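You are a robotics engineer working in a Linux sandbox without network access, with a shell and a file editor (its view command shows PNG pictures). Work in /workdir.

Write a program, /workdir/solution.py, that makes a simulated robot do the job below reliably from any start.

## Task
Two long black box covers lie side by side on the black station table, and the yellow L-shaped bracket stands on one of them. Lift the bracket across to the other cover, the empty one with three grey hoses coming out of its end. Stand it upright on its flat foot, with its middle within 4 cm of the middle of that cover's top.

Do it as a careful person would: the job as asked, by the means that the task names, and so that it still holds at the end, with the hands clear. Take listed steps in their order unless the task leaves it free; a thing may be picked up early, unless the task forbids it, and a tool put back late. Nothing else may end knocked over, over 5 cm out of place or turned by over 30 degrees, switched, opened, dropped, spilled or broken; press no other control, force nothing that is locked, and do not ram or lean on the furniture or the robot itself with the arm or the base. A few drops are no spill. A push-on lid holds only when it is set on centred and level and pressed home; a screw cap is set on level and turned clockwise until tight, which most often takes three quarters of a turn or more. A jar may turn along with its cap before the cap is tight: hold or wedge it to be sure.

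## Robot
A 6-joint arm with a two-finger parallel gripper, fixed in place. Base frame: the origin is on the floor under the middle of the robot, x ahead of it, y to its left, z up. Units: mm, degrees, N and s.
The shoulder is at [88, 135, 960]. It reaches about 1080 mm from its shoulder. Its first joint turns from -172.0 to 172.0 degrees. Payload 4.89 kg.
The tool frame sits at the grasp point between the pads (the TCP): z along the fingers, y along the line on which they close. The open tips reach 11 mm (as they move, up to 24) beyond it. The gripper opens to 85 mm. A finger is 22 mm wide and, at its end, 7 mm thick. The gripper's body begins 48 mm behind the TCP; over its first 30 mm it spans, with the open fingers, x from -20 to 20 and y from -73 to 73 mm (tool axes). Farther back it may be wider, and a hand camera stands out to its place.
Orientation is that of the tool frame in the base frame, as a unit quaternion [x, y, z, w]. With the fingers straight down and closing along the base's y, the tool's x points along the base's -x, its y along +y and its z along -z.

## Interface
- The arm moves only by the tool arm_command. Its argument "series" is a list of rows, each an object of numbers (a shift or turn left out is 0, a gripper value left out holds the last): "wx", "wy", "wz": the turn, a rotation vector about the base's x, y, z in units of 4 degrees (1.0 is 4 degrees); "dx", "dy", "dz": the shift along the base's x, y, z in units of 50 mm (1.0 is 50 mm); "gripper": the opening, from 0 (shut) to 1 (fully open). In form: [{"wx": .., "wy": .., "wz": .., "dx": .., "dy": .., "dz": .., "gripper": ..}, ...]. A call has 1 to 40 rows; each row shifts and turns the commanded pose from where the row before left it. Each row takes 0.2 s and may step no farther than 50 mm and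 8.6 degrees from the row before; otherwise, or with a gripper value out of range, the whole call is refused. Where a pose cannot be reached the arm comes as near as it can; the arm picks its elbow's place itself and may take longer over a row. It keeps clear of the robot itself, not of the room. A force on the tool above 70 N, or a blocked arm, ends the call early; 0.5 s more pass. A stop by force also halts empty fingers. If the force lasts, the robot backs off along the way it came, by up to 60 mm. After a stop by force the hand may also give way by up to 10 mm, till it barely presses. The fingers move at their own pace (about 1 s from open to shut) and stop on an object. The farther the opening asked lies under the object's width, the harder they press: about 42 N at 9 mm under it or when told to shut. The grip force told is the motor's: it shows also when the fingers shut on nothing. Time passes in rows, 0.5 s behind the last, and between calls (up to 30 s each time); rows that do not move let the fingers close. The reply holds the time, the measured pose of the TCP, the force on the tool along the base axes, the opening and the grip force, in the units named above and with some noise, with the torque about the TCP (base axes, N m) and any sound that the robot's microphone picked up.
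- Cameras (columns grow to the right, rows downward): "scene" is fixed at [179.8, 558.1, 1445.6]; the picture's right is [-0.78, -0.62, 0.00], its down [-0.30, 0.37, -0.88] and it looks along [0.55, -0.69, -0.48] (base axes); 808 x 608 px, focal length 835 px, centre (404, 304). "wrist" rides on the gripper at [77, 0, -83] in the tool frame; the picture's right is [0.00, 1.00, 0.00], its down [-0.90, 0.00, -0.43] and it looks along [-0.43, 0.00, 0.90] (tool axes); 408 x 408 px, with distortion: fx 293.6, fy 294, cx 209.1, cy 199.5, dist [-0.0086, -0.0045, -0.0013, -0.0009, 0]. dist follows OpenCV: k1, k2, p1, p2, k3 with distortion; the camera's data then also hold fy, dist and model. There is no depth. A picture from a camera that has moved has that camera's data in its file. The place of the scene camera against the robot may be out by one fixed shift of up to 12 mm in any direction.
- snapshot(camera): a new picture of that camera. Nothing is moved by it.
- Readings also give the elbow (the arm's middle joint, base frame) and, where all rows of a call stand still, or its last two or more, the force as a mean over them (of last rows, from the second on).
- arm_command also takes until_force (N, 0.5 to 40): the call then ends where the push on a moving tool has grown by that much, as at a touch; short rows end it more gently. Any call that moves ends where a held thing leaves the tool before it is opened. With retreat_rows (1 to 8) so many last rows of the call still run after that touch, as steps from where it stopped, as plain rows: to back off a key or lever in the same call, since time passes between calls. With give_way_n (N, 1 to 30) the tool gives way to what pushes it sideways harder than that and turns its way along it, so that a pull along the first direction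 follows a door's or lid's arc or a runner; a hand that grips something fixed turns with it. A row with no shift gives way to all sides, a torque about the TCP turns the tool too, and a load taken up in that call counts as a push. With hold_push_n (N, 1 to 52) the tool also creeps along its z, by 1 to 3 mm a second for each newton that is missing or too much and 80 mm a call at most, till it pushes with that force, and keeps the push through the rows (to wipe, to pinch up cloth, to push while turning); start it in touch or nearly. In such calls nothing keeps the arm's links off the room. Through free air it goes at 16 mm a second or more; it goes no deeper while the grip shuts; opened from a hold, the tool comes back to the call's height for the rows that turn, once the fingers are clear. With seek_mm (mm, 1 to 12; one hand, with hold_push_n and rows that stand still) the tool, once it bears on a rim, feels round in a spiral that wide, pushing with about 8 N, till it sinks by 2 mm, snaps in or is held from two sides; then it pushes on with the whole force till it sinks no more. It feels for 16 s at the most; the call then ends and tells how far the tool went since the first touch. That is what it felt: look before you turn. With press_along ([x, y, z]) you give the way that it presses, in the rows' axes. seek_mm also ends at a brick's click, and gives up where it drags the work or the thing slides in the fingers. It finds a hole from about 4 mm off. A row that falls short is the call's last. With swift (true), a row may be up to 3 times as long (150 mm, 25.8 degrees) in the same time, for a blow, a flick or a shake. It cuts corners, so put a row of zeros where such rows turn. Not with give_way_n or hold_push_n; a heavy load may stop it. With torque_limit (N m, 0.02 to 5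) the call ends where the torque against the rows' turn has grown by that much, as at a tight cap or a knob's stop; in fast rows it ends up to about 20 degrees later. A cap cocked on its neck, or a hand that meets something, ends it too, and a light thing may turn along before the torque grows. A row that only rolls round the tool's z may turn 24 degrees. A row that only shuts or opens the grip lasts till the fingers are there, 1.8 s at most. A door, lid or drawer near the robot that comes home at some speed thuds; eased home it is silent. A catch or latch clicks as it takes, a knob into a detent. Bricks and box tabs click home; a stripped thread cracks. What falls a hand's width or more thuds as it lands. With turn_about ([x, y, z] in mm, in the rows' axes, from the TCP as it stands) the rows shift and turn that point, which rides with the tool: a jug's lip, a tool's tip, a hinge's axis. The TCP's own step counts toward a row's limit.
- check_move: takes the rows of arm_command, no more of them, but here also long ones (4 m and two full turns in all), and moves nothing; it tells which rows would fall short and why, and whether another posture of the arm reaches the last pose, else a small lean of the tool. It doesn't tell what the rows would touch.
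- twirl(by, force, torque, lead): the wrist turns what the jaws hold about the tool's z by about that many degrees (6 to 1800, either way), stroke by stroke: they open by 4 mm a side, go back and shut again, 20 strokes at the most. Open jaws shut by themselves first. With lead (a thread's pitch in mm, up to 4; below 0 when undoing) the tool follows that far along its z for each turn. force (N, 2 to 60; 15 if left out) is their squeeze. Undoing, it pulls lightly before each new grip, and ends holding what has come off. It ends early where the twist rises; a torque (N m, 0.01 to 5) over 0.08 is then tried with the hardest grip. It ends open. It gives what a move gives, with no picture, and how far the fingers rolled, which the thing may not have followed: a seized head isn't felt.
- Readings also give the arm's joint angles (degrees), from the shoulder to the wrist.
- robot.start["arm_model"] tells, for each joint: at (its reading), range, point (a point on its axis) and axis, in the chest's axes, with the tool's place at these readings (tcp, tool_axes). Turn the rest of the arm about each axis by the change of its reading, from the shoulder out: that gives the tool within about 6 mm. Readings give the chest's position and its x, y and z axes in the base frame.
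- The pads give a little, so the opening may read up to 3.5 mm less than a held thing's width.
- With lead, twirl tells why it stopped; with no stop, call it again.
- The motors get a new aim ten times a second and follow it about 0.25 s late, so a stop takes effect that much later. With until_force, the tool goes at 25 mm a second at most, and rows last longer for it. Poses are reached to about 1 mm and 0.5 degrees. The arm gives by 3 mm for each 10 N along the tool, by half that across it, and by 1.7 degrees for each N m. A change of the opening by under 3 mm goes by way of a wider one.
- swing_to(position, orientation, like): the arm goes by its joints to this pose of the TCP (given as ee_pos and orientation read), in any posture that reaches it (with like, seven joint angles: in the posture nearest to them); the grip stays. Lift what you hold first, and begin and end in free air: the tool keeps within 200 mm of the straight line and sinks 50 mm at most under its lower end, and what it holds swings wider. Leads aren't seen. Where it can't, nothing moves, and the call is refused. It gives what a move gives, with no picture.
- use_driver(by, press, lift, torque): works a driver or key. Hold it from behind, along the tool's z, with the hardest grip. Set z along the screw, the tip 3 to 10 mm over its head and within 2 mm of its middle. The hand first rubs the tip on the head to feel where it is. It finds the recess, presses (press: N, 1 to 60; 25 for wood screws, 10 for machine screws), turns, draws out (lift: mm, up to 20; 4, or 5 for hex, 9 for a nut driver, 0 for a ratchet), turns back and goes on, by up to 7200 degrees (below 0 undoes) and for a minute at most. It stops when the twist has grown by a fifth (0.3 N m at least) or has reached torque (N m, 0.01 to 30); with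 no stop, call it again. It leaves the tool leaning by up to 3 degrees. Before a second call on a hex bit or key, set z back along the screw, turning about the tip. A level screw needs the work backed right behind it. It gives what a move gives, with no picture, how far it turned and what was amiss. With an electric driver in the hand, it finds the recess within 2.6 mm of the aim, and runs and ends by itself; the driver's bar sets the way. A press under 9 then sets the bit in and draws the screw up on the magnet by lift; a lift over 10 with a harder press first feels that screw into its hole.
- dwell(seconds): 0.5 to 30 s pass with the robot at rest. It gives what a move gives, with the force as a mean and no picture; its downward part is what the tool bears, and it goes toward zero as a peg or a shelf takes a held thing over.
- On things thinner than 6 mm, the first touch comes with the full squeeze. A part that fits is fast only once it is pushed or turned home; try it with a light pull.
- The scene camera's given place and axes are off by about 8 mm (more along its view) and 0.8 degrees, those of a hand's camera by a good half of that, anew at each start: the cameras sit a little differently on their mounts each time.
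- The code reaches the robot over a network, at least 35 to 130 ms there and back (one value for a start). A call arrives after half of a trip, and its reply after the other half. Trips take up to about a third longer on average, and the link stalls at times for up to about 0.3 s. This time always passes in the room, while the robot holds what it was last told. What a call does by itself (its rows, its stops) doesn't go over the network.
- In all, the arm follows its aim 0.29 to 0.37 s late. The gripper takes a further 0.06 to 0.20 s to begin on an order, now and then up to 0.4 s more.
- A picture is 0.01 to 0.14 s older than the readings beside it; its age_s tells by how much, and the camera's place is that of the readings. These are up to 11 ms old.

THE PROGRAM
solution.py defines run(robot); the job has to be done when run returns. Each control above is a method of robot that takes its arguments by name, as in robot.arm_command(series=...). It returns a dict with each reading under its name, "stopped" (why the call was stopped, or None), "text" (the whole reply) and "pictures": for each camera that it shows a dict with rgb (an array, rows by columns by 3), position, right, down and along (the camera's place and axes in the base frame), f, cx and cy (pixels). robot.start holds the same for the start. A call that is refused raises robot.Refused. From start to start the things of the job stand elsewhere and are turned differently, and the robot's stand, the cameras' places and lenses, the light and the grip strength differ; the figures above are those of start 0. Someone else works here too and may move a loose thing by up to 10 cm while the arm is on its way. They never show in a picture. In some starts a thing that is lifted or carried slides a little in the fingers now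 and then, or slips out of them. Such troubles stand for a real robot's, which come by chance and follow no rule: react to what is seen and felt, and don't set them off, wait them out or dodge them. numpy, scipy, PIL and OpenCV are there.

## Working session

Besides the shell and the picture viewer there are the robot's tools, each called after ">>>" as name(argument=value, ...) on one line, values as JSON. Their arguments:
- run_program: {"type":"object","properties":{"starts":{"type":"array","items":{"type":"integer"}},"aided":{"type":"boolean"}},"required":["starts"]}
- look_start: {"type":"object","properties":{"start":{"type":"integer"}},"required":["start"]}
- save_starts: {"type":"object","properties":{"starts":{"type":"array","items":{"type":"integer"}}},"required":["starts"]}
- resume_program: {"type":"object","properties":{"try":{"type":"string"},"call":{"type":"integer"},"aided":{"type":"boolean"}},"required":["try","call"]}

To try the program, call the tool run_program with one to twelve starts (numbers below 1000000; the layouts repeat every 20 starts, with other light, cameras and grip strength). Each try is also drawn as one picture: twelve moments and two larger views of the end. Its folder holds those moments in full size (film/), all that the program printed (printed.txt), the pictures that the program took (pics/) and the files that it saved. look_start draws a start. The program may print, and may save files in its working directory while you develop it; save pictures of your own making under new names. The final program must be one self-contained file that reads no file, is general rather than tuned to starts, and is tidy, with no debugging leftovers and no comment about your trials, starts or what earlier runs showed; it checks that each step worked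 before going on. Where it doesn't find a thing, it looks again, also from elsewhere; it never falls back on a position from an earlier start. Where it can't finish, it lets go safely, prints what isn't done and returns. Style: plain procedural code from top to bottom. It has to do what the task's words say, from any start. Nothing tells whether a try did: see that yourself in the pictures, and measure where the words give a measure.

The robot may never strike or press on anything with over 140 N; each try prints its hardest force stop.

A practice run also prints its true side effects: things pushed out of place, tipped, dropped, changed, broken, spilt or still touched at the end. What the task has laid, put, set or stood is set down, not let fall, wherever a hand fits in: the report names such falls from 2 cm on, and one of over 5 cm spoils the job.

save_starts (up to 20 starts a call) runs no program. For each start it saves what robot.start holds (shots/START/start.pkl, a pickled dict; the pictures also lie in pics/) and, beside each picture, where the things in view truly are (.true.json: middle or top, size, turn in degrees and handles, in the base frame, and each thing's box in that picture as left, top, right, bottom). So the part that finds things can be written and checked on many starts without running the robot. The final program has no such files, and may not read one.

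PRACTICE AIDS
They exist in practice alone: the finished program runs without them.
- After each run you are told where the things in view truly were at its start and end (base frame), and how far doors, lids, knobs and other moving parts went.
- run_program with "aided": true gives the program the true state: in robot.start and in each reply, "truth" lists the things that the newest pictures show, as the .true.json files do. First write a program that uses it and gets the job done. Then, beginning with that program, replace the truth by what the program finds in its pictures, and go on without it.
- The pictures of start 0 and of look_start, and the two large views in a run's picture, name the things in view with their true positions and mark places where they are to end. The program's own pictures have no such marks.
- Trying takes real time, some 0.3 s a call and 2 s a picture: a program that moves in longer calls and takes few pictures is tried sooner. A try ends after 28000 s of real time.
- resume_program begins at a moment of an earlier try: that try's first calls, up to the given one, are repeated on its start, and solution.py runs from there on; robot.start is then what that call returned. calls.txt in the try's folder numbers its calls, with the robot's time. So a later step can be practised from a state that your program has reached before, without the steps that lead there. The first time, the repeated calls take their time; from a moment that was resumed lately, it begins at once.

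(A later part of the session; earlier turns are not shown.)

```bash
cd /workdir && cat part2.py; cat mkresume.py
```

```text
# ---------------------------------------------------------------- moving

def tool_attitude(heading, lean):
    """Fingers down, leaning their tips toward the heading; the camera is on the opposite side."""
    return turn(z=heading) @ turn(y=180 - lean)


def tool_pose(rig):
    rotation = Rotation.from_quat(rig["now"]["orientation"])
    return shift(*rig["now"]["ee_pos"]) @ turn(*rotation.as_rotvec(degrees=True))


def tool_angles(tool):
    """Heading, pitch and roll; the heading is kept near the arm's own so that the wrist never winds up."""
    ahead, outward = -tool[:3, 0], heading_of(tool[:3, 3])
    heading = outward + (heading_of(ahead) - outward + 180) % 360 - 180
    pitch, roll = np.arctan2(-ahead[2], np.hypot(*ahead[:2])), np.arctan2(tool[2, 1], -tool[2, 2])
    return np.array([heading, np.degrees(pitch), np.degrees(roll)])


def path_through(poses, step, step_angle):
    path = [poses[0]]
    for start, end in zip(poses, poses[1:]):
        first, last = (np.r_[pose[:3, 3], tool_angles(pose)] for pose in (start, end))
        change = last - first
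        count = int(np.ceil(max(np.linalg.norm(change[:3]) / step,
                                np.hypot(abs(change[3]) + abs(change[5]), change[4]) / step_angle)))
        for x, y, z, heading, pitch, roll in np.linspace(first, last, count + 1)[1:]:
            path.append(shift(x, y, z) @ turn(z=heading) @ turn(y=pitch) @ turn(x=roll) @ turn(y=180))
    return path


def rows_through(poses, step, step_angle):
    path = path_through(poses, step, step_angle)
    return [dict(zip(("dx", "dy", "dz", "wx", "wy", "wz"), np.r_[offset / 50, rotation / 4].tolist()))
            for offset, rotation in map(difference, path, path[1:])]


def command(rig, rows, **options):
    """Run the rows; false if they were stopped early or the arm touched something."""
    for first in range(0, len(rows), 40):
        rig["now"] = rig["robot"].arm_command(series=rows[first:first + 40], **options)
        if rig["now"]["stopped"] or "leant on" in rig["now"]["text"]:
            return False
    return True


def move(rig, *poses, step=35.0, step_angle=7.5, **options):
    """Go through the poses; true if the tool arrived at the last."""
    rows = rows_through([tool_pose(rig), *poses], step, step_angle) + [{}, {}]
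    return command(rig, rows, **options) and close_to(tool_pose(rig), poses[-1], 6, 3)


def reachable(rig, *poses):
    rows = rows_through([tool_pose(rig), *poses], 500, 60) + [{}]
    try:
        return "fall short" not in rig["robot"].check_move(series=rows)["text"]
    except rig["robot"].Refused:
        return False


def raised(pose, height):
    return shift(z=max(0.0, height - pose[2, 3])) @ pose


def drawn_in(pose):
    """The pose brought so near to the robot that the hand can turn freely there."""
    return shift(*pose[:2, 3] * min(0.0, 660 / np.linalg.norm(pose[:2, 3]) - 1)) @ pose


def way_to(rig, target):
    """Poses that take the empty hand up, above anything on the covers, and across to over the target."""
    up, above = (raised(pose, rig["free_height"]) for pose in (tool_pose(rig), target))
    return [up, drawn_in(up), drawn_in(above), above]


def travel(rig, target):
    """Take the empty hand to a pose; the last part, downward, by feel."""
    way = way_to(rig, target)
    return move(rig, *way) and (close_to(way[-1], target, 3, 1) or move(rig, target, step=6, until_force=8))


def set_opening(rig, width):
    command(rig, [{"gripper": width / 85}, {}, {}])


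def load(rig):
    """The weight that hangs on the tool, in N."""
    rig["now"] = rig["robot"].dwell(seconds=0.6)
    return -rig["now"]["mean force"][2]


def holding(rig):
    return 5 < rig["now"]["gripper_width"] < 45 and rig["now"]["grasp_force"] > 5


# ---------------------------------------------------------------- looking

def look(rig, camera="wrist"):
    picture = rig["robot"].snapshot(camera=camera)["pictures"][camera]
    return make_view(picture, rig["mount"] if camera == "wrist" else None)


def look_at(rig, point, swing, lean, distance):
    """A wrist picture of the point, clear of the fingers; swing is the heading away from straight out."""
    in_tool = apply(rig["camera_in_tool"], np.array([0, -0.14, 1]) * distance)
    for share in (0.0, 0.35, 0.7, 1.0):
        attitude = tool_attitude(heading_of(point) + swing * (1 - share), lean + (30 - lean) * share)
        target = raised(shift(*point) @ attitude @ shift(*-in_tool), rig["free_height"])
        if reachable(rig, *way_to(rig, target)):
            travel(rig, target)
            break
    return look(rig)


def search_views(rig):
    """Pictures of the whole work area: from where the arm is, then with the arm in other places."""
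    yield look(rig, "scene")
    yield look(rig)
    heading, height = heading_of(rig["now"]["ee_pos"]), rig["now"]["chest position"][2] + 220
    for swing in (0, 40, -40):
        travel(rig, turn(z=heading + swing) @ shift(560, 0, height) @ tool_attitude(0, 5))
        yield look(rig)
        yield look(rig, "scene")


def search_bracket(rig):
    """A first, rough pose of the bracket."""
    for view in search_views(rig):
        score, bracket, _ = detect_bracket(view)
        if score > 0.7:
            return bracket
    return None


def survey_bracket(rig):
    """Look at the bracket from three sides, which gives its pose and the error of the hand camera's mount."""
    bracket, views = None, []
    for swing, lean in [(-60, 10), (60, -25), (0, 0)] * 3:
        if bracket is None:
            bracket = search_bracket(rig)
        if bracket is None:
            return None
        score, bracket, view = detect_bracket(look_at(rig, apply(bracket, MIDDLE), swing, lean, 310))
        if score < 0.7:
            bracket = None
            continue
        views = views[-2:] + [dict(view, score=score)]
        if len(views) == 3:
            score, fitted, mount = fit_mount(views, bracket)
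            if score > min(view["score"] for view in views) - 0.1 and close_to(np.eye(4), mount, 30, 3):
                rig["mount"] = mount
                return fitted
    return None


def is_over(cover, bracket):
    return np.all(np.abs(relative(cover, bracket)[:2, 3]) < np.add(COVER_EXTENT, 30))


def stands_on(cover, bracket):
    return is_over(cover, bracket) and abs(bracket[2, 3] - cover[2, 3]) < 10 and tilt_of(bracket) < 5


def find_covers(rig, bracket):
    """The cover under the bracket and the empty one beside it, both measured with the hand camera."""
    first_view = make_view(rig["robot"].start["pictures"]["scene"])
    for view in itertools.chain([first_view], search_views(rig)):
        for rough in detect_covers(view, bracket[:3, 3]):
            if is_over(rough, bracket) or abs(relative(rough, bracket)[1, 3]) > COVER_EXTENT[1] + 30:
                continue
            for lean, distance in ((15, 340), (25, 400)):
                goals = detect_covers(look_at(rig, rough[:3, 3], 0, lean, distance), rough[:3, 3], 200.0, 1.0)
                if goals and not is_over(goals[0], bracket):
                    opposite = goals[0] @ shift(relative(goals[0], bracket)[0, 3])
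                    homes = detect_covers(look_at(rig, opposite[:3, 3], 0, -15, 370), opposite[:3, 3], 250.0)
                    return next((home for home in homes if is_over(home, bracket)), opposite), goals[0]
    return None


def locate_bracket(rig, near):
    """The bracket's pose from the hand camera. Unless it stands on a cover, two pictures have to agree."""
    between = apply(rig["table"], (0, 0, COVER_HEIGHT))
    sides = [(0, -10, 370), (55, 0, 340), (-55, 0, 340), (0, 15, 340)]
    matches = []
    for count, side in enumerate([None] + sides * 2):
        if count == 1:
            set_opening(rig, 85)
        if count == len(sides) + 1:
            rough = search_bracket(rig)
            near = near if rough is None else apply(rough, MIDDLE)
        view = look_at(rig, between if count == 1 and not matches else near, *side) if side else look(rig)
        score, bracket, seen = detect_bracket(view)
        if score < 0.6:
            continue
        if score > 0.8 and any(stands_on(cover, bracket) for cover in rig["covers"]):
            return bracket
        matches = sorted(matches + [(score, bracket, seen)], key=lambda match: -match[0])[:3]
        near = apply(matches[0][1], MIDDLE)
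        for (_, pose, _), (_, _, other_view) in itertools.permutations(matches, 2):
            fitted = refine(other_view, pose, 0.02)
            if agreement(other_view, fitted) > 0.75 and close_to(fitted, pose, 10, 6):
                return pose
    return None


# ---------------------------------------------------------------- planning

def grip_depth(angle, edge):
    """How far the TCP can pass a point that lies that far from the free edge, before the palm touches."""
    sin, cos = abs(np.sin(np.radians(angle))), np.cos(np.radians(angle))
    return 45 - min((edge + 12 * sin) / max(cos, 0.01), (50 + 12 * cos) / max(sin, 0.01), 50 * sin + edge * cos)


def all_grips():
    """(cost, tool pose in the bracket's frame): on the plate under its notch, on the foot, across a prong."""
    plate, foot = shift(0, 31, 52), shift(0, -6, 5) @ turn(x=90)
    grips = []
    for angle in (0, 15, -15, 25, -25, 35, -35, 45, -45, 60, -60, 75, -75, 90, -90):
        grips.append((0, plate @ tool_attitude(0, angle) @ shift(z=grip_depth(angle, 44))))
        grips.append((20, foot @ tool_attitude(0, angle) @ shift(z=min(grip_depth(angle, 35), -1))))
    for face, side, (angle, x, z) in itertools.product((plate, foot), (1, -1), END_GRIPS):
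        grips.append((40, face @ shift(side * x, 0, z) @ tool_attitude(0, side * angle)))
    for x, (angle, y, z) in itertools.product((31, -31), PRONG_GRIPS):
        grips.append((300, shift(x, y, z) @ tool_attitude(-90, angle)))
    return [(cost, grip @ turn(z=flip)) for cost, grip in grips for flip in (0, 180)]


def hand_points(camera):
    """Points through the fingers, their links, the palm, the wrist and the camera, in the tool's frame."""
    half = OPENING / 2
    boxes = [((-11, -half - 8, -15), (11, half + 8, 22)), ((-18, -half - 26, -48), (18, half + 26, -18)),
             ((-20, -68, -90), (20, 68, -48)), ((-40, -40, -200), (40, 40, -80)),
             ((-45, -45, -300), (45, 45, -200)), (camera - (22, 24, 32), camera + (28, 24, 10))]
    return np.vstack([list(itertools.product(*np.linspace(low, high, 6).T)) for low, high in boxes])


def hits_cover(rig, points):
    for cover in rig["covers"]:
        local = apply(np.linalg.inv(cover), points)
        if np.all(np.abs(local[local[:, 2] < 3, :2]) < COVER_EXTENT, axis=1).any():
            return True
    return False


def intrusion(rig, points, boxes):
    """How deep the points reach into any of the boxes."""
    local = apply(np.linalg.inv(rig["table"]), points)
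    return max(0.0, *(np.minimum(local - low, high - local).min(axis=1).max() for low, high in boxes))


def collides(rig, points):
    return hits_cover(rig, points) or intrusion(rig, points, SOLIDS) > 0


def on_table(rig, bracket):
    return lowest(bracket) < rig["table"][2, 3] + SKIM


def pose_cost(rig, tool, floor):
    """How awkward it is to bring the hand to that pose along its fingers; infinite if it would hit something."""
    lean = 180 - tilt_of(tool)
    outward = tool[:2, 2] @ tool[:2, 3] / np.linalg.norm(tool[:2, 3])
    forearm = tool[2, 3] - 242 * tool[2, 2] - 100 * np.sin(np.arctan2(outward, -tool[2, 2]))
    if lean > 66 or forearm < rig["covers"][0][2, 3] + 75:
        return np.inf
    twist = abs(tool_angles(tool)[0] - heading_of(tool[:3, 3]))
    points = np.vstack([apply(tool @ shift(z=-back), rig["hand"]) for back in (0, HOVER / 2, HOVER)])
    if twist > 165 or points[:, 2].min() < floor + 1.5 or collides(rig, points):
        return np.inf
    return lean + twist / 30 + 100 * intrusion(rig, points, CLUTTER)


def staging_places(rig):
    """(cost, pose) for each way to lay the bracket on the table between the covers, where it cannot fall off.

    The cost counts the regrips that it then takes to get the bracket upright and in line with the gap.
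    """
    places, costs, steps = [], [], []
    for rest, yaw in itertools.product(RESTS + [ON_TOE], (0, 90, 180, 270)):
        centred = turn(z=yaw) @ rest @ shift(*-MIDDLE)
        places.append(rig["table"] @ shift(z=-lowest(centred)) @ centred)
        costs.append(REGRIP_COST if rest is RESTS[0] and yaw % 180 else np.inf)
        steps.append(REGRIP_COST * (3 if rest is ON_TOE else 1))
    fits = np.array([[cost + pose_cost(rig, place @ grip, lowest(place)) for place in places]
                     for cost, grip in rig["grips"]])
    for _ in RESTS:
        best_with_grip = (fits + costs).min(axis=1, keepdims=True)
        costs = np.minimum(costs, steps + (fits + best_with_grip).min(axis=0))
    return list(zip(costs, places))


def glide(grip, origin, place, level):
    """Tool poses that take the held bracket from over one pose to over another, its lowest point at that level."""
    brackets = [carried(tool, grip) for tool in path_through([origin @ grip, place @ grip], 1000, 30)]
    middles = np.linspace(apply(origin, MIDDLE), apply(place, MIDDLE), len(brackets))
    return [shift(*(middle - apply(bracket, MIDDLE))[:2], level - lowest(bracket)) @ bracket @ grip
            for bracket, middle in zip(brackets, middles)]


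def low_glide(rig, grip, origin, place):
    """The lowest glide on which nothing is hit; the bracket may start in touch with a cover."""
    core = MIDDLE + 0.8 * (CORNERS - MIDDLE)
    for level in itertools.count(lowest(origin) + SKIM, SKIM):
        poses = glide(grip, origin, place, level)
        if not any(collides(rig, apply(tool, rig["hand"])) or hits_cover(rig, apply(carried(tool, grip), core))
                   for tool in path_through(poses, 20, 10)):
            return poses


def carry_route(rig, grip, origin, place):
    """The tool's way with the bracket: the poses low between the covers, then those above them."""
    low = []
    if on_table(rig, origin):
        centred = shift(*(rig["table"][:3, 3] - apply(origin, MIDDLE))[:2]) @ origin
        low, origin = low_glide(rig, grip, origin, centred), centred
        if on_table(rig, place):
            return low + low_glide(rig, grip, origin, place), []
    return low, glide(grip, origin, place, rig["covers"][1][2, 3] + CLEARANCE)


def plan_transfer(rig, bracket):
    """The cheapest (grip, place) within reach: the goal if a firm grip serves both ends, else a staging place."""
    goal = rig["covers"][1]
    places = [(0, goal), (0, goal @ turn(z=180))] + rig["stages"]
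    options = []
    for index, (grip_cost, grip) in enumerate(rig["grips"]):
        taking = pose_cost(rig, bracket @ grip, lowest(bracket))
        taking += 2 * REGRIP_COST * sum(close_to(bracket @ grip, tool, 25, 20) for tool in rig["failed"])
        for place_cost, place in places if taking < np.inf else []:
            putting = place_cost + pose_cost(rig, place @ grip, lowest(place))
            if putting < np.inf:
                risk = grip_cost * (1 if on_table(rig, place) else 20)
                turning = np.abs(tool_angles(place @ grip) - tool_angles(bracket @ grip)).sum() / 20
                options.append((taking + risk + turning + putting, index, place))
    out_of_reach = set()
    for _, index, place in sorted(options, key=lambda option: option[0]):
        if index in out_of_reach:
            continue
        grip = rig["grips"][index][1]
        low, across = carry_route(rig, grip, bracket, place)
        before, after = (pose @ grip @ shift(z=-HOVER - 10) for pose in (bracket, place))
        way_in = way_to(rig, before) + [before, bracket @ grip]
        with_reserve = [shift(*0.005 * tool[:2, 3]) @ tool for tool in low + across]
        if reachable(rig, *way_in, *with_reserve, place @ grip, after, raised(after, rig["free_height"])):
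            return grip, place
        if not reachable(rig, *way_in):
            out_of_reach.add(index)
    return None


# ---------------------------------------------------------------- handling

def withdraw(rig):
    """Open the hand and draw it back along its fingers."""
    set_opening(rig, OPENING)
    move(rig, tool_pose(rig) @ shift(z=-HOVER - 10), step=20)


def pick(rig, bracket, grip):
    """Approach in stages, check after each that the bracket is still there, and close. Gives what went wrong."""
    set_opening(rig, OPENING)
    for back in (HOVER, 0.66 * HOVER, 0):
        target = bracket @ grip @ shift(z=-back)
        arrived = travel(rig, target) if back == HOVER else move(rig, target, step=5, until_force=6)
        if not shows(look(rig), bracket, 5):
            return "the bracket does not show where it was"
        if not (arrived or close_to(tool_pose(rig), target, 4, 2)):
            return "the hand was stopped on its way to the bracket"
    set_opening(rig, 0)
    return None if holding(rig) else "the fingers shut without a hold"


def lower_until_borne(rig, depth):
    """Lower the held bracket, at most that far and only while the hand has room; true once it is borne."""
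    hand = apply(tool_pose(rig), rig["hand"])
    room = next((drop for drop in np.arange(0, depth, 2) if collides(rig, hand - (0, 0, drop))), depth)
    bottom = shift(z=-room) @ tool_pose(rig)
    for _ in range(4):
        at_bottom = move(rig, bottom, step=3, until_force=8)
        for _ in range(3):
            if not holding(rig) or load(rig) < 1.2:
                return holding(rig)
            if not move(rig, shift(z=-1.5) @ tool_pose(rig)):
                return False
        if at_bottom:
            break
    return load(rig) < 1.2


def level_over(rig, grip, place):
    """Bring the held bracket just over the place, as level as room and reach allow; back off if it is stopped."""
    start = tool_pose(rig)
    levelling = difference(start, place @ grip)[1]
    for share in (0.0, 0.5, 1.0):
        bracket = nudged(place, np.r_[0, 0, 0, -share * levelling])
        standing = shift(z=lowest(place) - lowest(bracket)) @ bracket @ grip
        above = shift(z=LAST_GAP) @ standing
        if pose_cost(rig, standing, lowest(place)) < np.inf and reachable(rig, above):
            if move(rig, above, step=5, step_angle=3, until_force=10):
                return True
            move(rig, start, step=5, step_angle=3)
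            break
    return False


def set_down(rig, grip, place):
    """Bring the held bracket over the place and lower it. Gives what went wrong.

    It may swing in the fingers whenever it is lifted free or turned far, so it is then looked at anew.
    """
    for _ in range(6):
        tool, known = tool_pose(rig), grip
        grip = detect_grip(look(rig), tool, known) if holding(rig) else None
        if grip is None:
            return "the bracket does not show between the fingers"
        if not close_to(grip, known, 10, 8):
            print("Correcting: the bracket has moved in the fingers.")
        gap = lowest(carried(tool, grip)) - lowest(place)
        if gap < LAST_GAP / 2:
            arrived = move(rig, shift(z=LAST_GAP - gap) @ tool, **BY_FEEL)
        else:
            arrived = level_over(rig, grip, place)
            if arrived and close_to(tool, tool_pose(rig), np.inf, 8):
                return None if lower_until_borne(rig, LAST_GAP + 15) else "the bracket was not felt to touch down"
        if not arrived:
            break
    return "the bracket could not be brought over its place"


def let_go(rig):
    """Put whatever is still held down where it is, and take the hand away."""
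    if holding(rig) and load(rig) > 2:
        lower_until_borne(rig, 250)
    withdraw(rig)


def carry_across(rig, route, planned, actual):
    """Follow the route, higher by what the bracket has sunk in the fingers. Gives what went wrong."""
    sunk = max(lowest(carried(tool, planned)) - lowest(carried(tool, actual)) for tool in route)
    higher = [shift(z=sunk) @ tool for tool in route]
    if sunk > 8 and reachable(rig, *higher):
        route = higher
    arrived = move(rig, *route, step=25, step_angle=6)
    if not holding(rig):
        return "the bracket slipped out of the fingers on the way"
    return None if arrived or move(rig, route[-1], **BY_FEEL) else "the carry was stopped"


def transfer(rig, grip, place):
    """Lift the gripped bracket, carry it over and set it down. Gives what went wrong."""
    taken = tool_pose(rig)
    origin = carried(taken, grip)
    low, across = carry_route(rig, grip, origin, place)
    for poses, pace in ((low, BY_FEEL), (across[:1], {"step": 20})):
        if poses and not move(rig, *poses, **pace) and holding(rig):
            rig["failed"].append(taken)
            return "the lift was stopped"
        if poses and load(rig) < 2:
            return "the fingers do not bear the bracket after the lift"
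    if not across:
        return set_down(rig, grip, place)
    actual = detect_grip(look(rig), tool_pose(rig), grip)
    swung = actual is None or not close_to(actual, grip, np.inf, 20)
    if swung:
        rig["failed"].append(taken)
    if swung or not close_to(actual, grip, 25, np.inf):
        lifted = carried(across[0], grip)
        below = shift(z=lowest(origin) - lowest(lifted)) @ lifted
        return set_down(rig, grip, below) or "the bracket moved in the fingers and was put back down"
    return carry_across(rig, across, grip, actual) or set_down(rig, actual, place)


# ---------------------------------------------------------------- the job

def placed(rig, bracket):
    """Whether the bracket stands on the goal's middle, and is still seen there with the hand well clear."""
    goal = rig["covers"][1]
    if not (stands_on(goal, bracket) and close_to(goal, bracket, TOLERANCE, np.inf)):
        return False
    view = look_at(rig, apply(bracket, MIDDLE), 0, 25, 400)
    return shows(view, bracket, 10) and not close_to(tool_pose(rig), bracket, 2 * HOVER, np.inf)


def do_job(rig):
    """Gives None when the bracket stands on the goal, else what is not done."""
    bracket = survey_bracket(rig)
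    if bracket is None:
        return "the yellow bracket was not found"
    rig["free_height"] = bracket[2, 3] + 148
    rig["covers"] = find_covers(rig, bracket)
    if rig["covers"] is None:
        return "the empty cover was not found"
    home, goal = rig["covers"]
    rig["table"] = goal @ shift(relative(goal, home)[0, 3] / 2, 0, -COVER_HEIGHT)
    rig["stages"] = staging_places(rig)
    for _ in range(ATTEMPTS):
        plan = plan_transfer(rig, bracket)
        if plan is None:
            return "no safe grip reaches the bracket as it lies"
        grip, place = plan
        missed = pick(rig, bracket, grip)
        trouble = missed or transfer(rig, grip, place)
        if trouble:
            print(f"Looking again: {trouble}.")
        expected = bracket if missed else carried(tool_pose(rig), grip)
        if close_to(tool_pose(rig), expected @ grip, HOVER - 10, 15):
            let_go(rig)
        bracket = locate_bracket(rig, apply(expected, MIDDLE))
        if bracket is None:
            return "the bracket is lost from view"
        if missed and close_to(bracket, expected, 7, 7):
            rig["failed"].append(bracket @ grip)
        if not trouble and placed(rig, bracket):
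            distance = np.linalg.norm(relative(goal, bracket)[:2, 3])
            print(f"Done: the bracket stands {distance:.0f} mm from the middle of the other cover.")
            return None
    return f"the bracket does not stand on the other cover after {ATTEMPTS} attempts"


def run(robot):
    rig = {"robot": robot, "now": robot.start, "mount": None, "grips": all_grips(), "failed": [],
           "free_height": robot.start["ee_pos"][2]}
    rig["camera_in_tool"] = relative(tool_pose(rig), make_view(robot.start["pictures"]["wrist"])["camera"])
    rig["hand"] = hand_points(rig["camera_in_tool"][:3, 3])
    try:
        problem = do_job(rig)
    except robot.Refused as refusal:
        problem = f"the robot refused a call ({refusal})"
        if holding(rig):
            let_go(rig)
    if problem:
        print(f"Not done: {problem}.")
# practice harness: continue an earlier try with what that try had measured
import sys,re
L=open(f'runs/{sys.argv[1]}/dbg.txt').read().splitlines()
P=lambda l:['_P(%s, %s)'%([float(x) for x in a.split()],[float(x) for x in b.split()]) for a,b in re.findall(r'P\[(.*?)\]\[(.*?)\]',l)]
b,m=P([l for l in L if 'fit_mount' in l][-1]); cov=[P(l)[0] for l in L if 'detect_covers' in l and P(l)]
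h=f'''

def _P(p, e):
    T = shift(*p); T[:3, :3] = Rotation.from_euler('ZYX', e, degrees=True).as_matrix(); return T
def survey_bracket(rig):
    rig["mount"] = {m}; return {b}
def find_covers(rig, b): return {cov[-1]}, {cov[-2]}
def _once(name, first):
    real = globals()[name]; used = []
    def g(*a):
        if used: return real(*a)
        used.append(1); return first(*a)
    globals()[name] = g
_once('plan_transfer', lambda rig, b: (rig["grips"][0][1], rig["covers"][1]))
_once('pick', lambda *a: None)
_once('transfer', lambda *a: "resumed")
_run0 = run
def run(robot):
    robot.start["pictures"].update(robot.snapshot(camera="wrist")["pictures"]); _run0(robot)
'''
open('solution.py','w').write(open('part1.py').read()+open('part2.py').read()+h+open('dbg.py').read())
```

```bash
cd /workdir && python mkresume.py 009_start109 && python -c "import ast;ast.parse(open('solution.py').read())" && cat dbg.py | head -80
```

```text
# DEBUG
import pickle as _pk, time as _tm
np.set_printoptions(suppress=True, precision=1, linewidth=200)
def _f(x):
    if isinstance(x, np.ndarray) and x.shape == (4, 4):
        return 'P%s%s' % (x[:3, 3], Rotation.from_matrix(x[:3, :3]).as_euler('ZYX', degrees=True))
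    if isinstance(x, dict): return '.'
    if isinstance(x, (tuple, list)): return '(' + ', '.join(map(_f, x)) + ')'
    if isinstance(x, float): return '%.2f' % x
    return str(x)
_T = [0]
_LF = open('dbg.txt','w')
def _p(x): _LF.write(x+'\n'); _LF.flush()
_print = print
def print(x): _p(x); _print('[%.0f] %s' % (_T[0], x))
def _wrap(n):
    f = globals()[n]
    def g(*a, **k):
        r = f(*a, **k); _p('  [%.1f] %s -> %s' % (_T[0], n, _f(r))); return r
    globals()[n] = g
for _n in 'detect_bracket fit_mount detect_grip detect_covers plan_transfer measure_grip load pick set_down shows transfer locate_bracket'.split():
    if _n in globals(): _wrap(_n)
_run = run
def run(robot):
    pass
    log = [('start', {}, robot.start)]
    class P:
        start = robot.start; Refused = robot.Refused
        def __getattr__(s, n):
            def g(**k):
                r = getattr(robot, n)(**k); log.append((n, k, r)); _T[0] = r.get('time', _T[0])
                extra = {a: b for a, b in r.items() if a not in robot.start and not a.startswith(('mean', 'joints', 'taken', 'every', 'stopped', 'would'))}
                if r['stopped'] or extra: _p('  [%.1f] #%d %s %s %s w=%s F=%s %s' % (_T[0], len(log) - 1, n, str(r['stopped'])[:90], r.get('ee_pos'), r.get('gripper_width'), r.get('wrist_force'), str(extra)[:120]))
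                return r
            return g
    try: _run(P())
    finally: _pk.dump(log, open('log.pkl', 'wb'))
```

>>> resume_program(try="009_start109", call=95)

```text
start 109: the program ran to its end; ended at 356 s after 97 calls; force stops 0; side effects: bracket tipped; bracket was dropped, not set down; picture: runs/016_start109/film.png
truly, at the start (base frame, mm): yellow bracket middle [657.0, 122.0, 928.0], turned 143.0 degrees; right black cover top [1040.0, -30.0, 880.0], turned 0.0 degrees
truly, at the end (base frame, mm): yellow bracket middle [821.0, 170.0, 793.0], turned -48.0 degrees; right black cover top [1040.0, -30.0, 880.0], turned 0.0 degrees; top chuck jaw middle [930.0, 151.0, 849.0], slid to 0.0 (shut 0.0, open 12.0); left chuck jaw middle [904.0, 151.0, 804.0], slid to 0.0 (shut 0.0, open 12.0); right chuck jaw middle [957.0, 151.0, 804.0], slid to 0.0 (shut 0.0, open 12.0); red reject bin middle [957.0, 353.0, 819.0], turned 0.0 degrees
truly, parts that move: left chuck jaw slides from 0 (shut) to 12 (open) mm: 0 at the start, 0 to 0 on the way, 0 at the end; top chuck jaw slides from 0 (shut) to 12 (open) mm: 0 at the start, 0 to 0 on the way, 0 at the end; right chuck jaw slides from 0 (shut) to 12 (open) mm: 0 at the start, 0 to 0 on the way, 0 at the end
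[0] Looking again: resumed.
solution.py:932: UserWarning: Gimbal lock detected. Setting third angle to zero since it is not possible to uniquely determine all angles.
  r = f(*a, **k); _p('  [%.1f] %s -> %s' % (_T[0], n, _f(r))); return r
[200] Looking again: the fingers do not bear the bracket after the lift.
[246] Looking again: the fingers do not bear the bracket after the lift.
[294] Looking again: the fingers do not bear the bracket after the lift.
[356] Not done: the bracket is lost from view.
```

```bash
cd /workdir && cat part1.py part2.py > solution.py; cut -c1-220 runs/016_start109/dbg.txt; cat show.py; cat calls.py
```

```text
  [0.0] plan_transfer -> (P[ 0. 31. 51.][180.   0. 180.], P[1039.7  -31.4  878.6][-2.  0.  0.])
  [0.0] pick -> None
  [0.0] transfer -> resumed
Looking again: resumed.
  [156.4] detect_bracket -> (0.72, P[ 788.7 -129.9  803.8][ 54.8 -48.2 -83. ], .)
  [166.0] detect_bracket -> (0.98, P[780.5 -77.3 798.5][-35.4  86.1  82. ], .)
  [166.0] locate_bracket -> P[780.5 -77.3 798.5][-35.4  86.1  82. ]
  [166.0] plan_transfer -> (P[-18.  -6.   5.][-105.    0.  -90.], P[894.3 -26.3 798.6][178.  90.   0.])
  [178.5] shows -> True
  [181.1] shows -> True
  [185.1] shows -> True
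  [187.3] pick -> None
  [200.0] load -> -3.02
  [200.0] transfer -> the fingers do not bear the bracket after the lift
Looking again: the fingers do not bear the bracket after the lift.
  [201.2] load -> -3.07
  [206.2] detect_bracket -> (0.95, P[893.9 -14.  800. ][-47.4  88.4 135.8], .)
  [215.9] detect_bracket -> (0.98, P[894.2 -17.  798.9][-36.3  89.4 147.1], .)
  [215.9] locate_bracket -> P[894.2 -17.  798.9][-36.3  89.4 147.1]
  [215.9] plan_transfer -> (P[-5. 31. 52.][180. -90.   0.], P[844.6 -72.6 798.6][88. 90.  0.])
  [228.6] shows -> True
  [231.2] shows -> True
  [235.2] shows -> True
  [237.4] pick -> None
  [246.1] load -> 0.06
  [246.1] transfer -> the fingers do not bear the bracket after the lift
Looking again: the fingers do not bear the bracket after the lift.
  [247.2] load -> 0.35
  [252.2] detect_bracket -> (0.82, P[841.1 -76.3 798.3][155.2  89.7  69.1], .)
  [262.1] detect_bracket -> (1.00, P[842.4 -76.6 797.7][164.8  89.6  78.2], .)
  [262.1] locate_bracket -> P[842.4 -76.6 797.7][164.8  89.6  78.2]
  [262.1] plan_transfer -> (P[-17.   31.   61.8][180.  60. 180.], P[1039.7  -31.4  878.6][-2.  0.  0.])
  [277.7] shows -> True
  [280.2] shows -> True
  [284.3] shows -> True
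  [286.3] pick -> None
  [289.5] load -> 6.47
  [292.4] #67 arm_command stopped in row 10: the held thing left the tool; the commanded pose is now the measured on [816.8, -9.4, 991.7] w=0.0 F=[0.4, -0.1, -0.1] {'heard': 'thud'}
  [293.6] load -> -0.21
  [293.6] transfer -> the fingers do not bear the bracket after the lift
Looking again: the fingers do not bear the bracket after the lift.
  [297.9] detect_bracket -> (0.65, P[803.5 149.5 813. ][136.4   0.1 132.9], .)
  [306.4] detect_bracket -> (0.66, P[805.4 182.5 739. ][-138.7   -7.1  -24. ], .)
  [313.5] detect_bracket -> (0.74, P[799.9 151.7 822. ][130.5   0.1 133.2], .)
  [322.3] detect_bracket -> (0.65, P[868.7 112.7 737.5][ 39.9  13.8 -78.2], .)
  [328.0] detect_bracket -> (0.71, P[790.2 145.3 809.7][126.8  -5.7 109.5], .)
  [328.0] detect_bracket -> (1.00, P[820.8 196.  832.5][-47.4   0.  168.5], .)
  [335.0] detect_bracket -> (0.68, P[855.  139.3 805.6][ 40.5  13.7 -88.2], .)
  [342.3] detect_bracket -> (0.74, P[801.4 152.6 822.7][130.5   0.3 135.4], .)
  [350.7] detect_bracket -> (0.64, P[821.2 156.7 708.2][-138.9  -11.   -16. ], .)
  [356.4] detect_bracket -> (0.70, P[789.5 145.5 811.2][126.6  -6.1 110.1], .)
  [356.4] locate_bracket -> None
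Not done: the bracket is lost from view.
import pickle,cv2,numpy as np,sys
L=pickle.load(open(f'runs/{sys.argv[1]}/log.pkl','rb')); a,b=int(sys.argv[2]),int(sys.argv[3]); ims=[]
for i,(n,k,r) in enumerate(L):
    if a<=i<=b:
        if 'ee_pos' in r and len(sys.argv)<5: print(i,n,len(k.get('series',[])),r['time'],r['ee_pos'],r.get('mean force',r['wrist_force']),r['gripper_width'],r['grasp_force'],r['stopped'])
        for c,p in r['pictures'].items():
            im=cv2.resize(p['rgb'][:,:,::-1].copy(),(300,300),interpolation=cv2.INTER_AREA); cv2.putText(im,str(i),(5,25),0,.8,(0,255,0),2); ims.append(im)
while len(ims)%5: ims.append(ims[0]*0)
cv2.imwrite('z.png',np.vstack([np.hstack(ims[j:j+5]) for j in range(0,len(ims),5)]))
import pickle,sys,warnings;warnings.simplefilter('ignore')
exec(open('part1.py').read()+open('part2.py').read())
np.set_printoptions(suppress=True,precision=0)
L=pickle.load(open(f'runs/{sys.argv[1]}/log.pkl','rb'))
for i in range(int(sys.argv[2]),int(sys.argv[3])+1):
    n,k,r=L[i]
    if 'ee_pos' in r:
        T=tool_pose({'now':r}); print(i,n[:3],len(k.get('series',[])),k.get('until_force',''),r['time'],T[:3,3],tool_angles(T),np.array(r['joint angles'])[[0,1,3,4,5,6]],r.get('mean force',r['wrist_force']),r['gripper_width'],(r['stopped'] or '')[:40],r.get('heard',''))
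    elif len(sys.argv)>4: print(i,n,r['text'][:70].replace('\n',' '))
```

View /workdir/runs/016_start109/film.png

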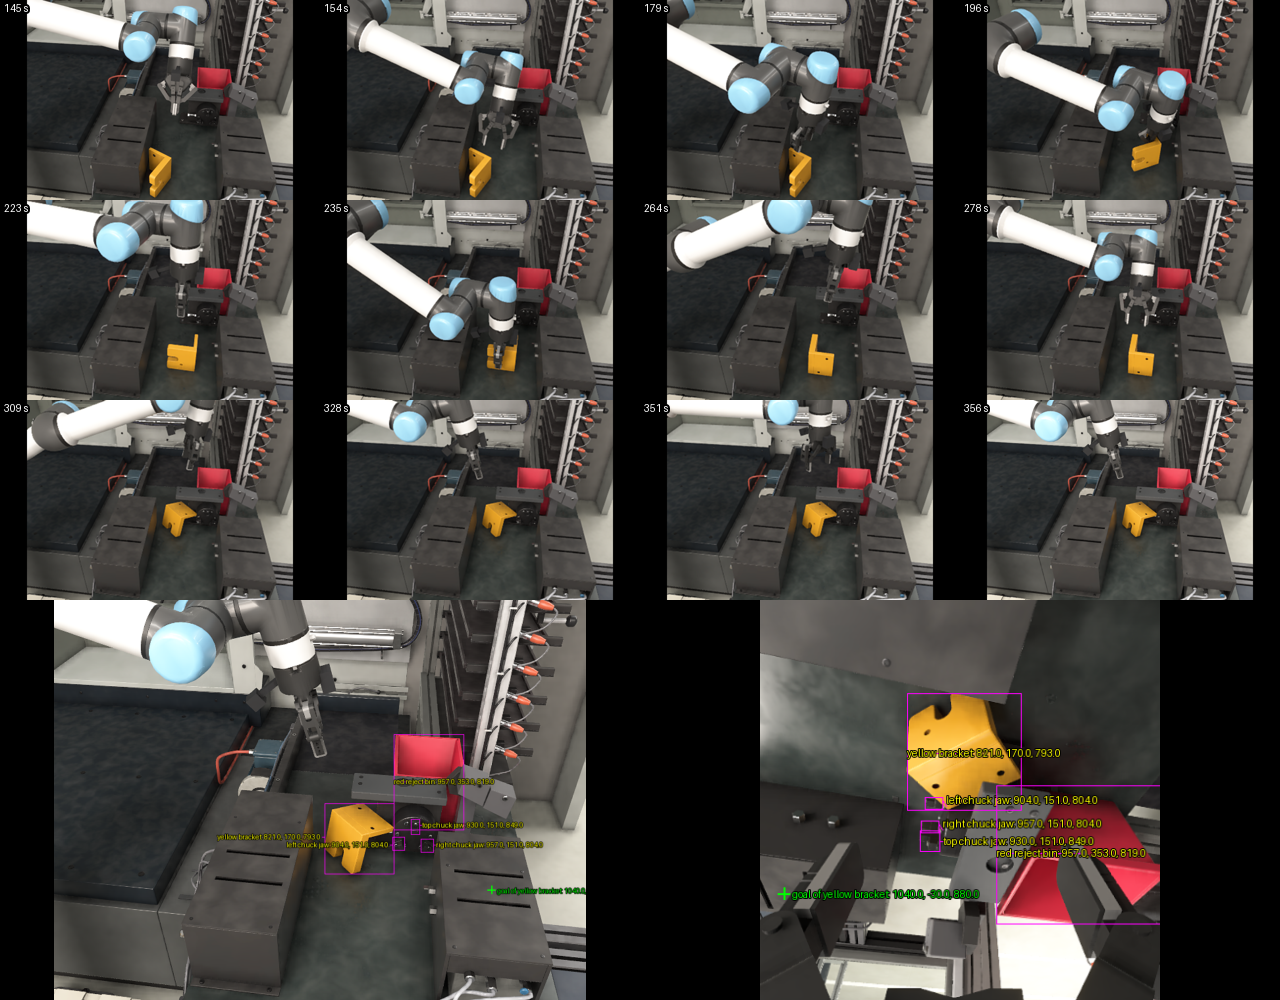

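```bash
cd /workdir && python calls.py 016_start109 8 70; python show.py 016_start109 10 97 q
```

```text
14 arm 3  169.6 [ 760. -109. 1082.] [-8. 10.  0.] [-19.  36.  49.  75.  92. -11.] [0.08, -0.01, 0.0] 52.0  
15 arm 13  172.9 [ 790.  -86. 1027.] [-28.  12.  -1.] [-18.  41.  48.  78.  89.  10.] [0.27, 0.01, 0.28] 52.0  
16 arm 21 8 178.5 [789. -87. 915.] [-28.  11.  -0.] [-18.  43.  62.  94.  89.  10.] [-0.31, 0.01, -0.11] 52.0  
18 arm 9 6 181.1 [784. -84. 881.] [-27.  11.  -0.] [-18.  44.  66.  98.  89.   9.] [0.33, -0.09, -0.15] 52.0  
20 arm 16 6 185.1 [772. -78. 817.] [-28.  11.  -1.] [-17.  46.  72. 107.  89.  10.] [-0.08, 0.02, -0.41] 52.0  
22 arm 3  187.3 [772. -78. 817.] [-27.  11.  -0.] [-18.  46.  72. 107.  89.  10.] [0.25, 1.29, 0.28] 11.0  
23 arm 40 20 196.0 [880.   3. 836.] [-60.  13.  -1.] [-12.  58.  46.  95.  81.  47.] [0.1, -0.1, -6.2] 11.0  
24 arm 11 20 198.8 [889. -20. 838.] [-92.  15.  -0.] [-15.  55.  53. 105.  76.  76.] [1.46, 0.85, 3.11] 11.0  
25 dwe 0  200.0 [889. -20. 838.] [-92.  15.  -0.] [-15.  55.  53. 105.  76.  77.] [1.1, 0.69, 3.02] 11.0  
26 dwe 0  201.2 [889. -21. 838.] [-92.  15.   0.] [-15.  55.  53. 105.  76.  77.] [1.08, 0.89, 3.07] 11.0  
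27 arm 3  203.9 [889. -21. 838.] [-92.  15.   0.] [-15.  55.  54. 105.  76.  76.] [-0.12, 0.15, -0.63] 51.8  
28 arm 8  206.2 [888. -48. 940.] [-92.  15.  -0.] [-17.  52.  44.  92.  76.  75.] [0.0, 0.16, 0.26] 51.8  
30 arm 3  209.3 [888. -48. 940.] [-92.  15.  -0.] [-17.  52.  44.  92.  76.  75.] [0.0, -0.1, -0.02] 85.2  
33 arm 29  215.9 [ 792.  -13. 1069.] [-1. -4.  0.] [-12.  30.  64.  97.  89. -11.] [0.66, 0.28, 0.13] 85.2  
36 arm 3  219.2 [ 792.  -13. 1069.] [-1. -4.  0.] [-12.  30.  64.  97.  89. -11.] [0.19, -0.09, 0.03] 52.3  
37 arm 14  222.7 [ 839.  -44. 1026.] [-3. -0. -0.] [-13.  40.  52.  93.  90. -10.] [0.19, 0.08, 0.07] 52.3  
38 arm 23 8 228.6 [841. -45. 904.] [-4. -0. -0.] [-13.  44.  64. 108.  90. -10.] [0.02, -0.17, 0.12] 52.3  
40 arm 9 6 231.2 [838. -43. 869.] [-4. -1. -1.] [-13.  45.  67. 114.  90.  -9.] [-0.08, -0.29, 0.06] 52.3  
42 arm 16 6 235.2 [840. -45. 804.] [-4. -0. -0.] [-13.  50.  69. 119.  90. -10.] [0.03, 0.15, 0.23] 52.3  
44 arm 3  237.4 [840. -45. 804.] [-4. -0. -0.] [-13.  50.  69. 119.  90. -10.] [-0.19, 0.28, 0.69] 21.7  
45 arm 34 20 244.9 [816. -20. 825.] [-92.   0.   0.] [-12.  45.  74. 120.  90.  80.] [0.19, -0.97, 0.28] 20.0  
46 dwe 0  246.1 [816. -19. 825.] [-92.   0.   0.] [-12.  45.  74. 120.  90.  80.] [0.04, 0.28, -0.06] 20.0  
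47 dwe 0  247.2 [816. -19. 825.] [-92.   0.   0.] [-12.  45.  74. 120.  90.  80.] [0.04, 0.06, -0.35] 20.0  
48 arm 3  250.0 [816. -19. 825.] [-92.   0.   0.] [-12.  45.  74. 120.  90.  80.] [-0.1, 0.05, -0.6] 52.9  
49 arm 8  252.2 [815. -19. 934.] [-92.   0.   0.] [-12.  39.  68. 107.  90.  80.] [0.06, 0.15, 0.24] 52.9  
51 arm 3  255.4 [815. -19. 934.] [-92.   0.   0.] [-12.  39.  68. 107.  90.  80.] [0.16, -0.34, -0.14] 85.2  
53 arm 29  262.1 [ 856.  -31. 1073.] [-2. 10. -0.] [-11.  62.   3.  55.  92.  -9.] [-0.83, 0.44, 0.94] 85.2  
56 arm 3  265.5 [ 856.  -31. 1073.] [-2. 10. -0.] [-11.  62.   3.  55.  92.  -9.] [0.0, -0.01, 0.2] 52.5  
57 arm 26  271.5 [ 819.   37. 1025.] [87. 30.  1.] [  2.  42.  54.  92. 120. -84.] [0.75, -0.37, 0.28] 52.5  
58 arm 23 8 277.7 [820.  36. 903.] [87. 30.  1.] [  2.  46.  64. 107. 120. -84.] [0.13, -0.01, -0.13] 52.5  
60 arm 9 6 280.2 [817.  21. 872.] [86. 30.  0.] [  0.  47.  68. 112. 120. -85.] [0.13, 0.04, 0.03] 52.5  
62 arm 16 6 284.3 [814. -14. 815.] [87. 30.  0.] [ -2.  50.  72. 121. 120. -89.] [0.06, 0.12, -0.28] 52.5  
64 arm 3  286.3 [814. -14. 816.] [87. 30.  1.] [ -2.  50.  72. 121. 120. -89.] [0.18, 0.24, 0.35] 21.4  
65 arm 7 20 288.3 [816.  -9. 835.] [87. 30.  0.] [ -2.  49.  71. 118. 120. -88.] [0.2, 0.34, -5.99] 21.4  
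66 dwe 0  289.5 [816.  -9. 835.] [87. 30.  0.] [ -2.  49.  71. 118. 120. -88.] [0.0, 0.11, -6.47] 21.4  
67 arm 10  292.4 [817.  -9. 992.] [87. 30.  1.] [ -2.  41.  61. 100. 120. -88.] [-0.59, -0.09, 0.17] 0.0 stopped in row 10: the held thing left t thud
68 dwe 0  293.6 [817.  -9. 992.] [87. 30.  1.] [ -2.  41.  61. 100. 120. -88.] [-0.01, 0.14, 0.21] 0.0  
69 arm 3  295.7 [817.  -9. 992.] [87. 30.  1.] [ -2.  41.  61. 100. 120. -88.] [0.07, -0.04, 0.0] 51.8  
70 arm 8  297.9 [ 821.   46. 1086.] [87. 30.  1.] [  2.  42.  44.  82. 120. -83.] [-0.09, 0.12, 0.37] 51.8  
```

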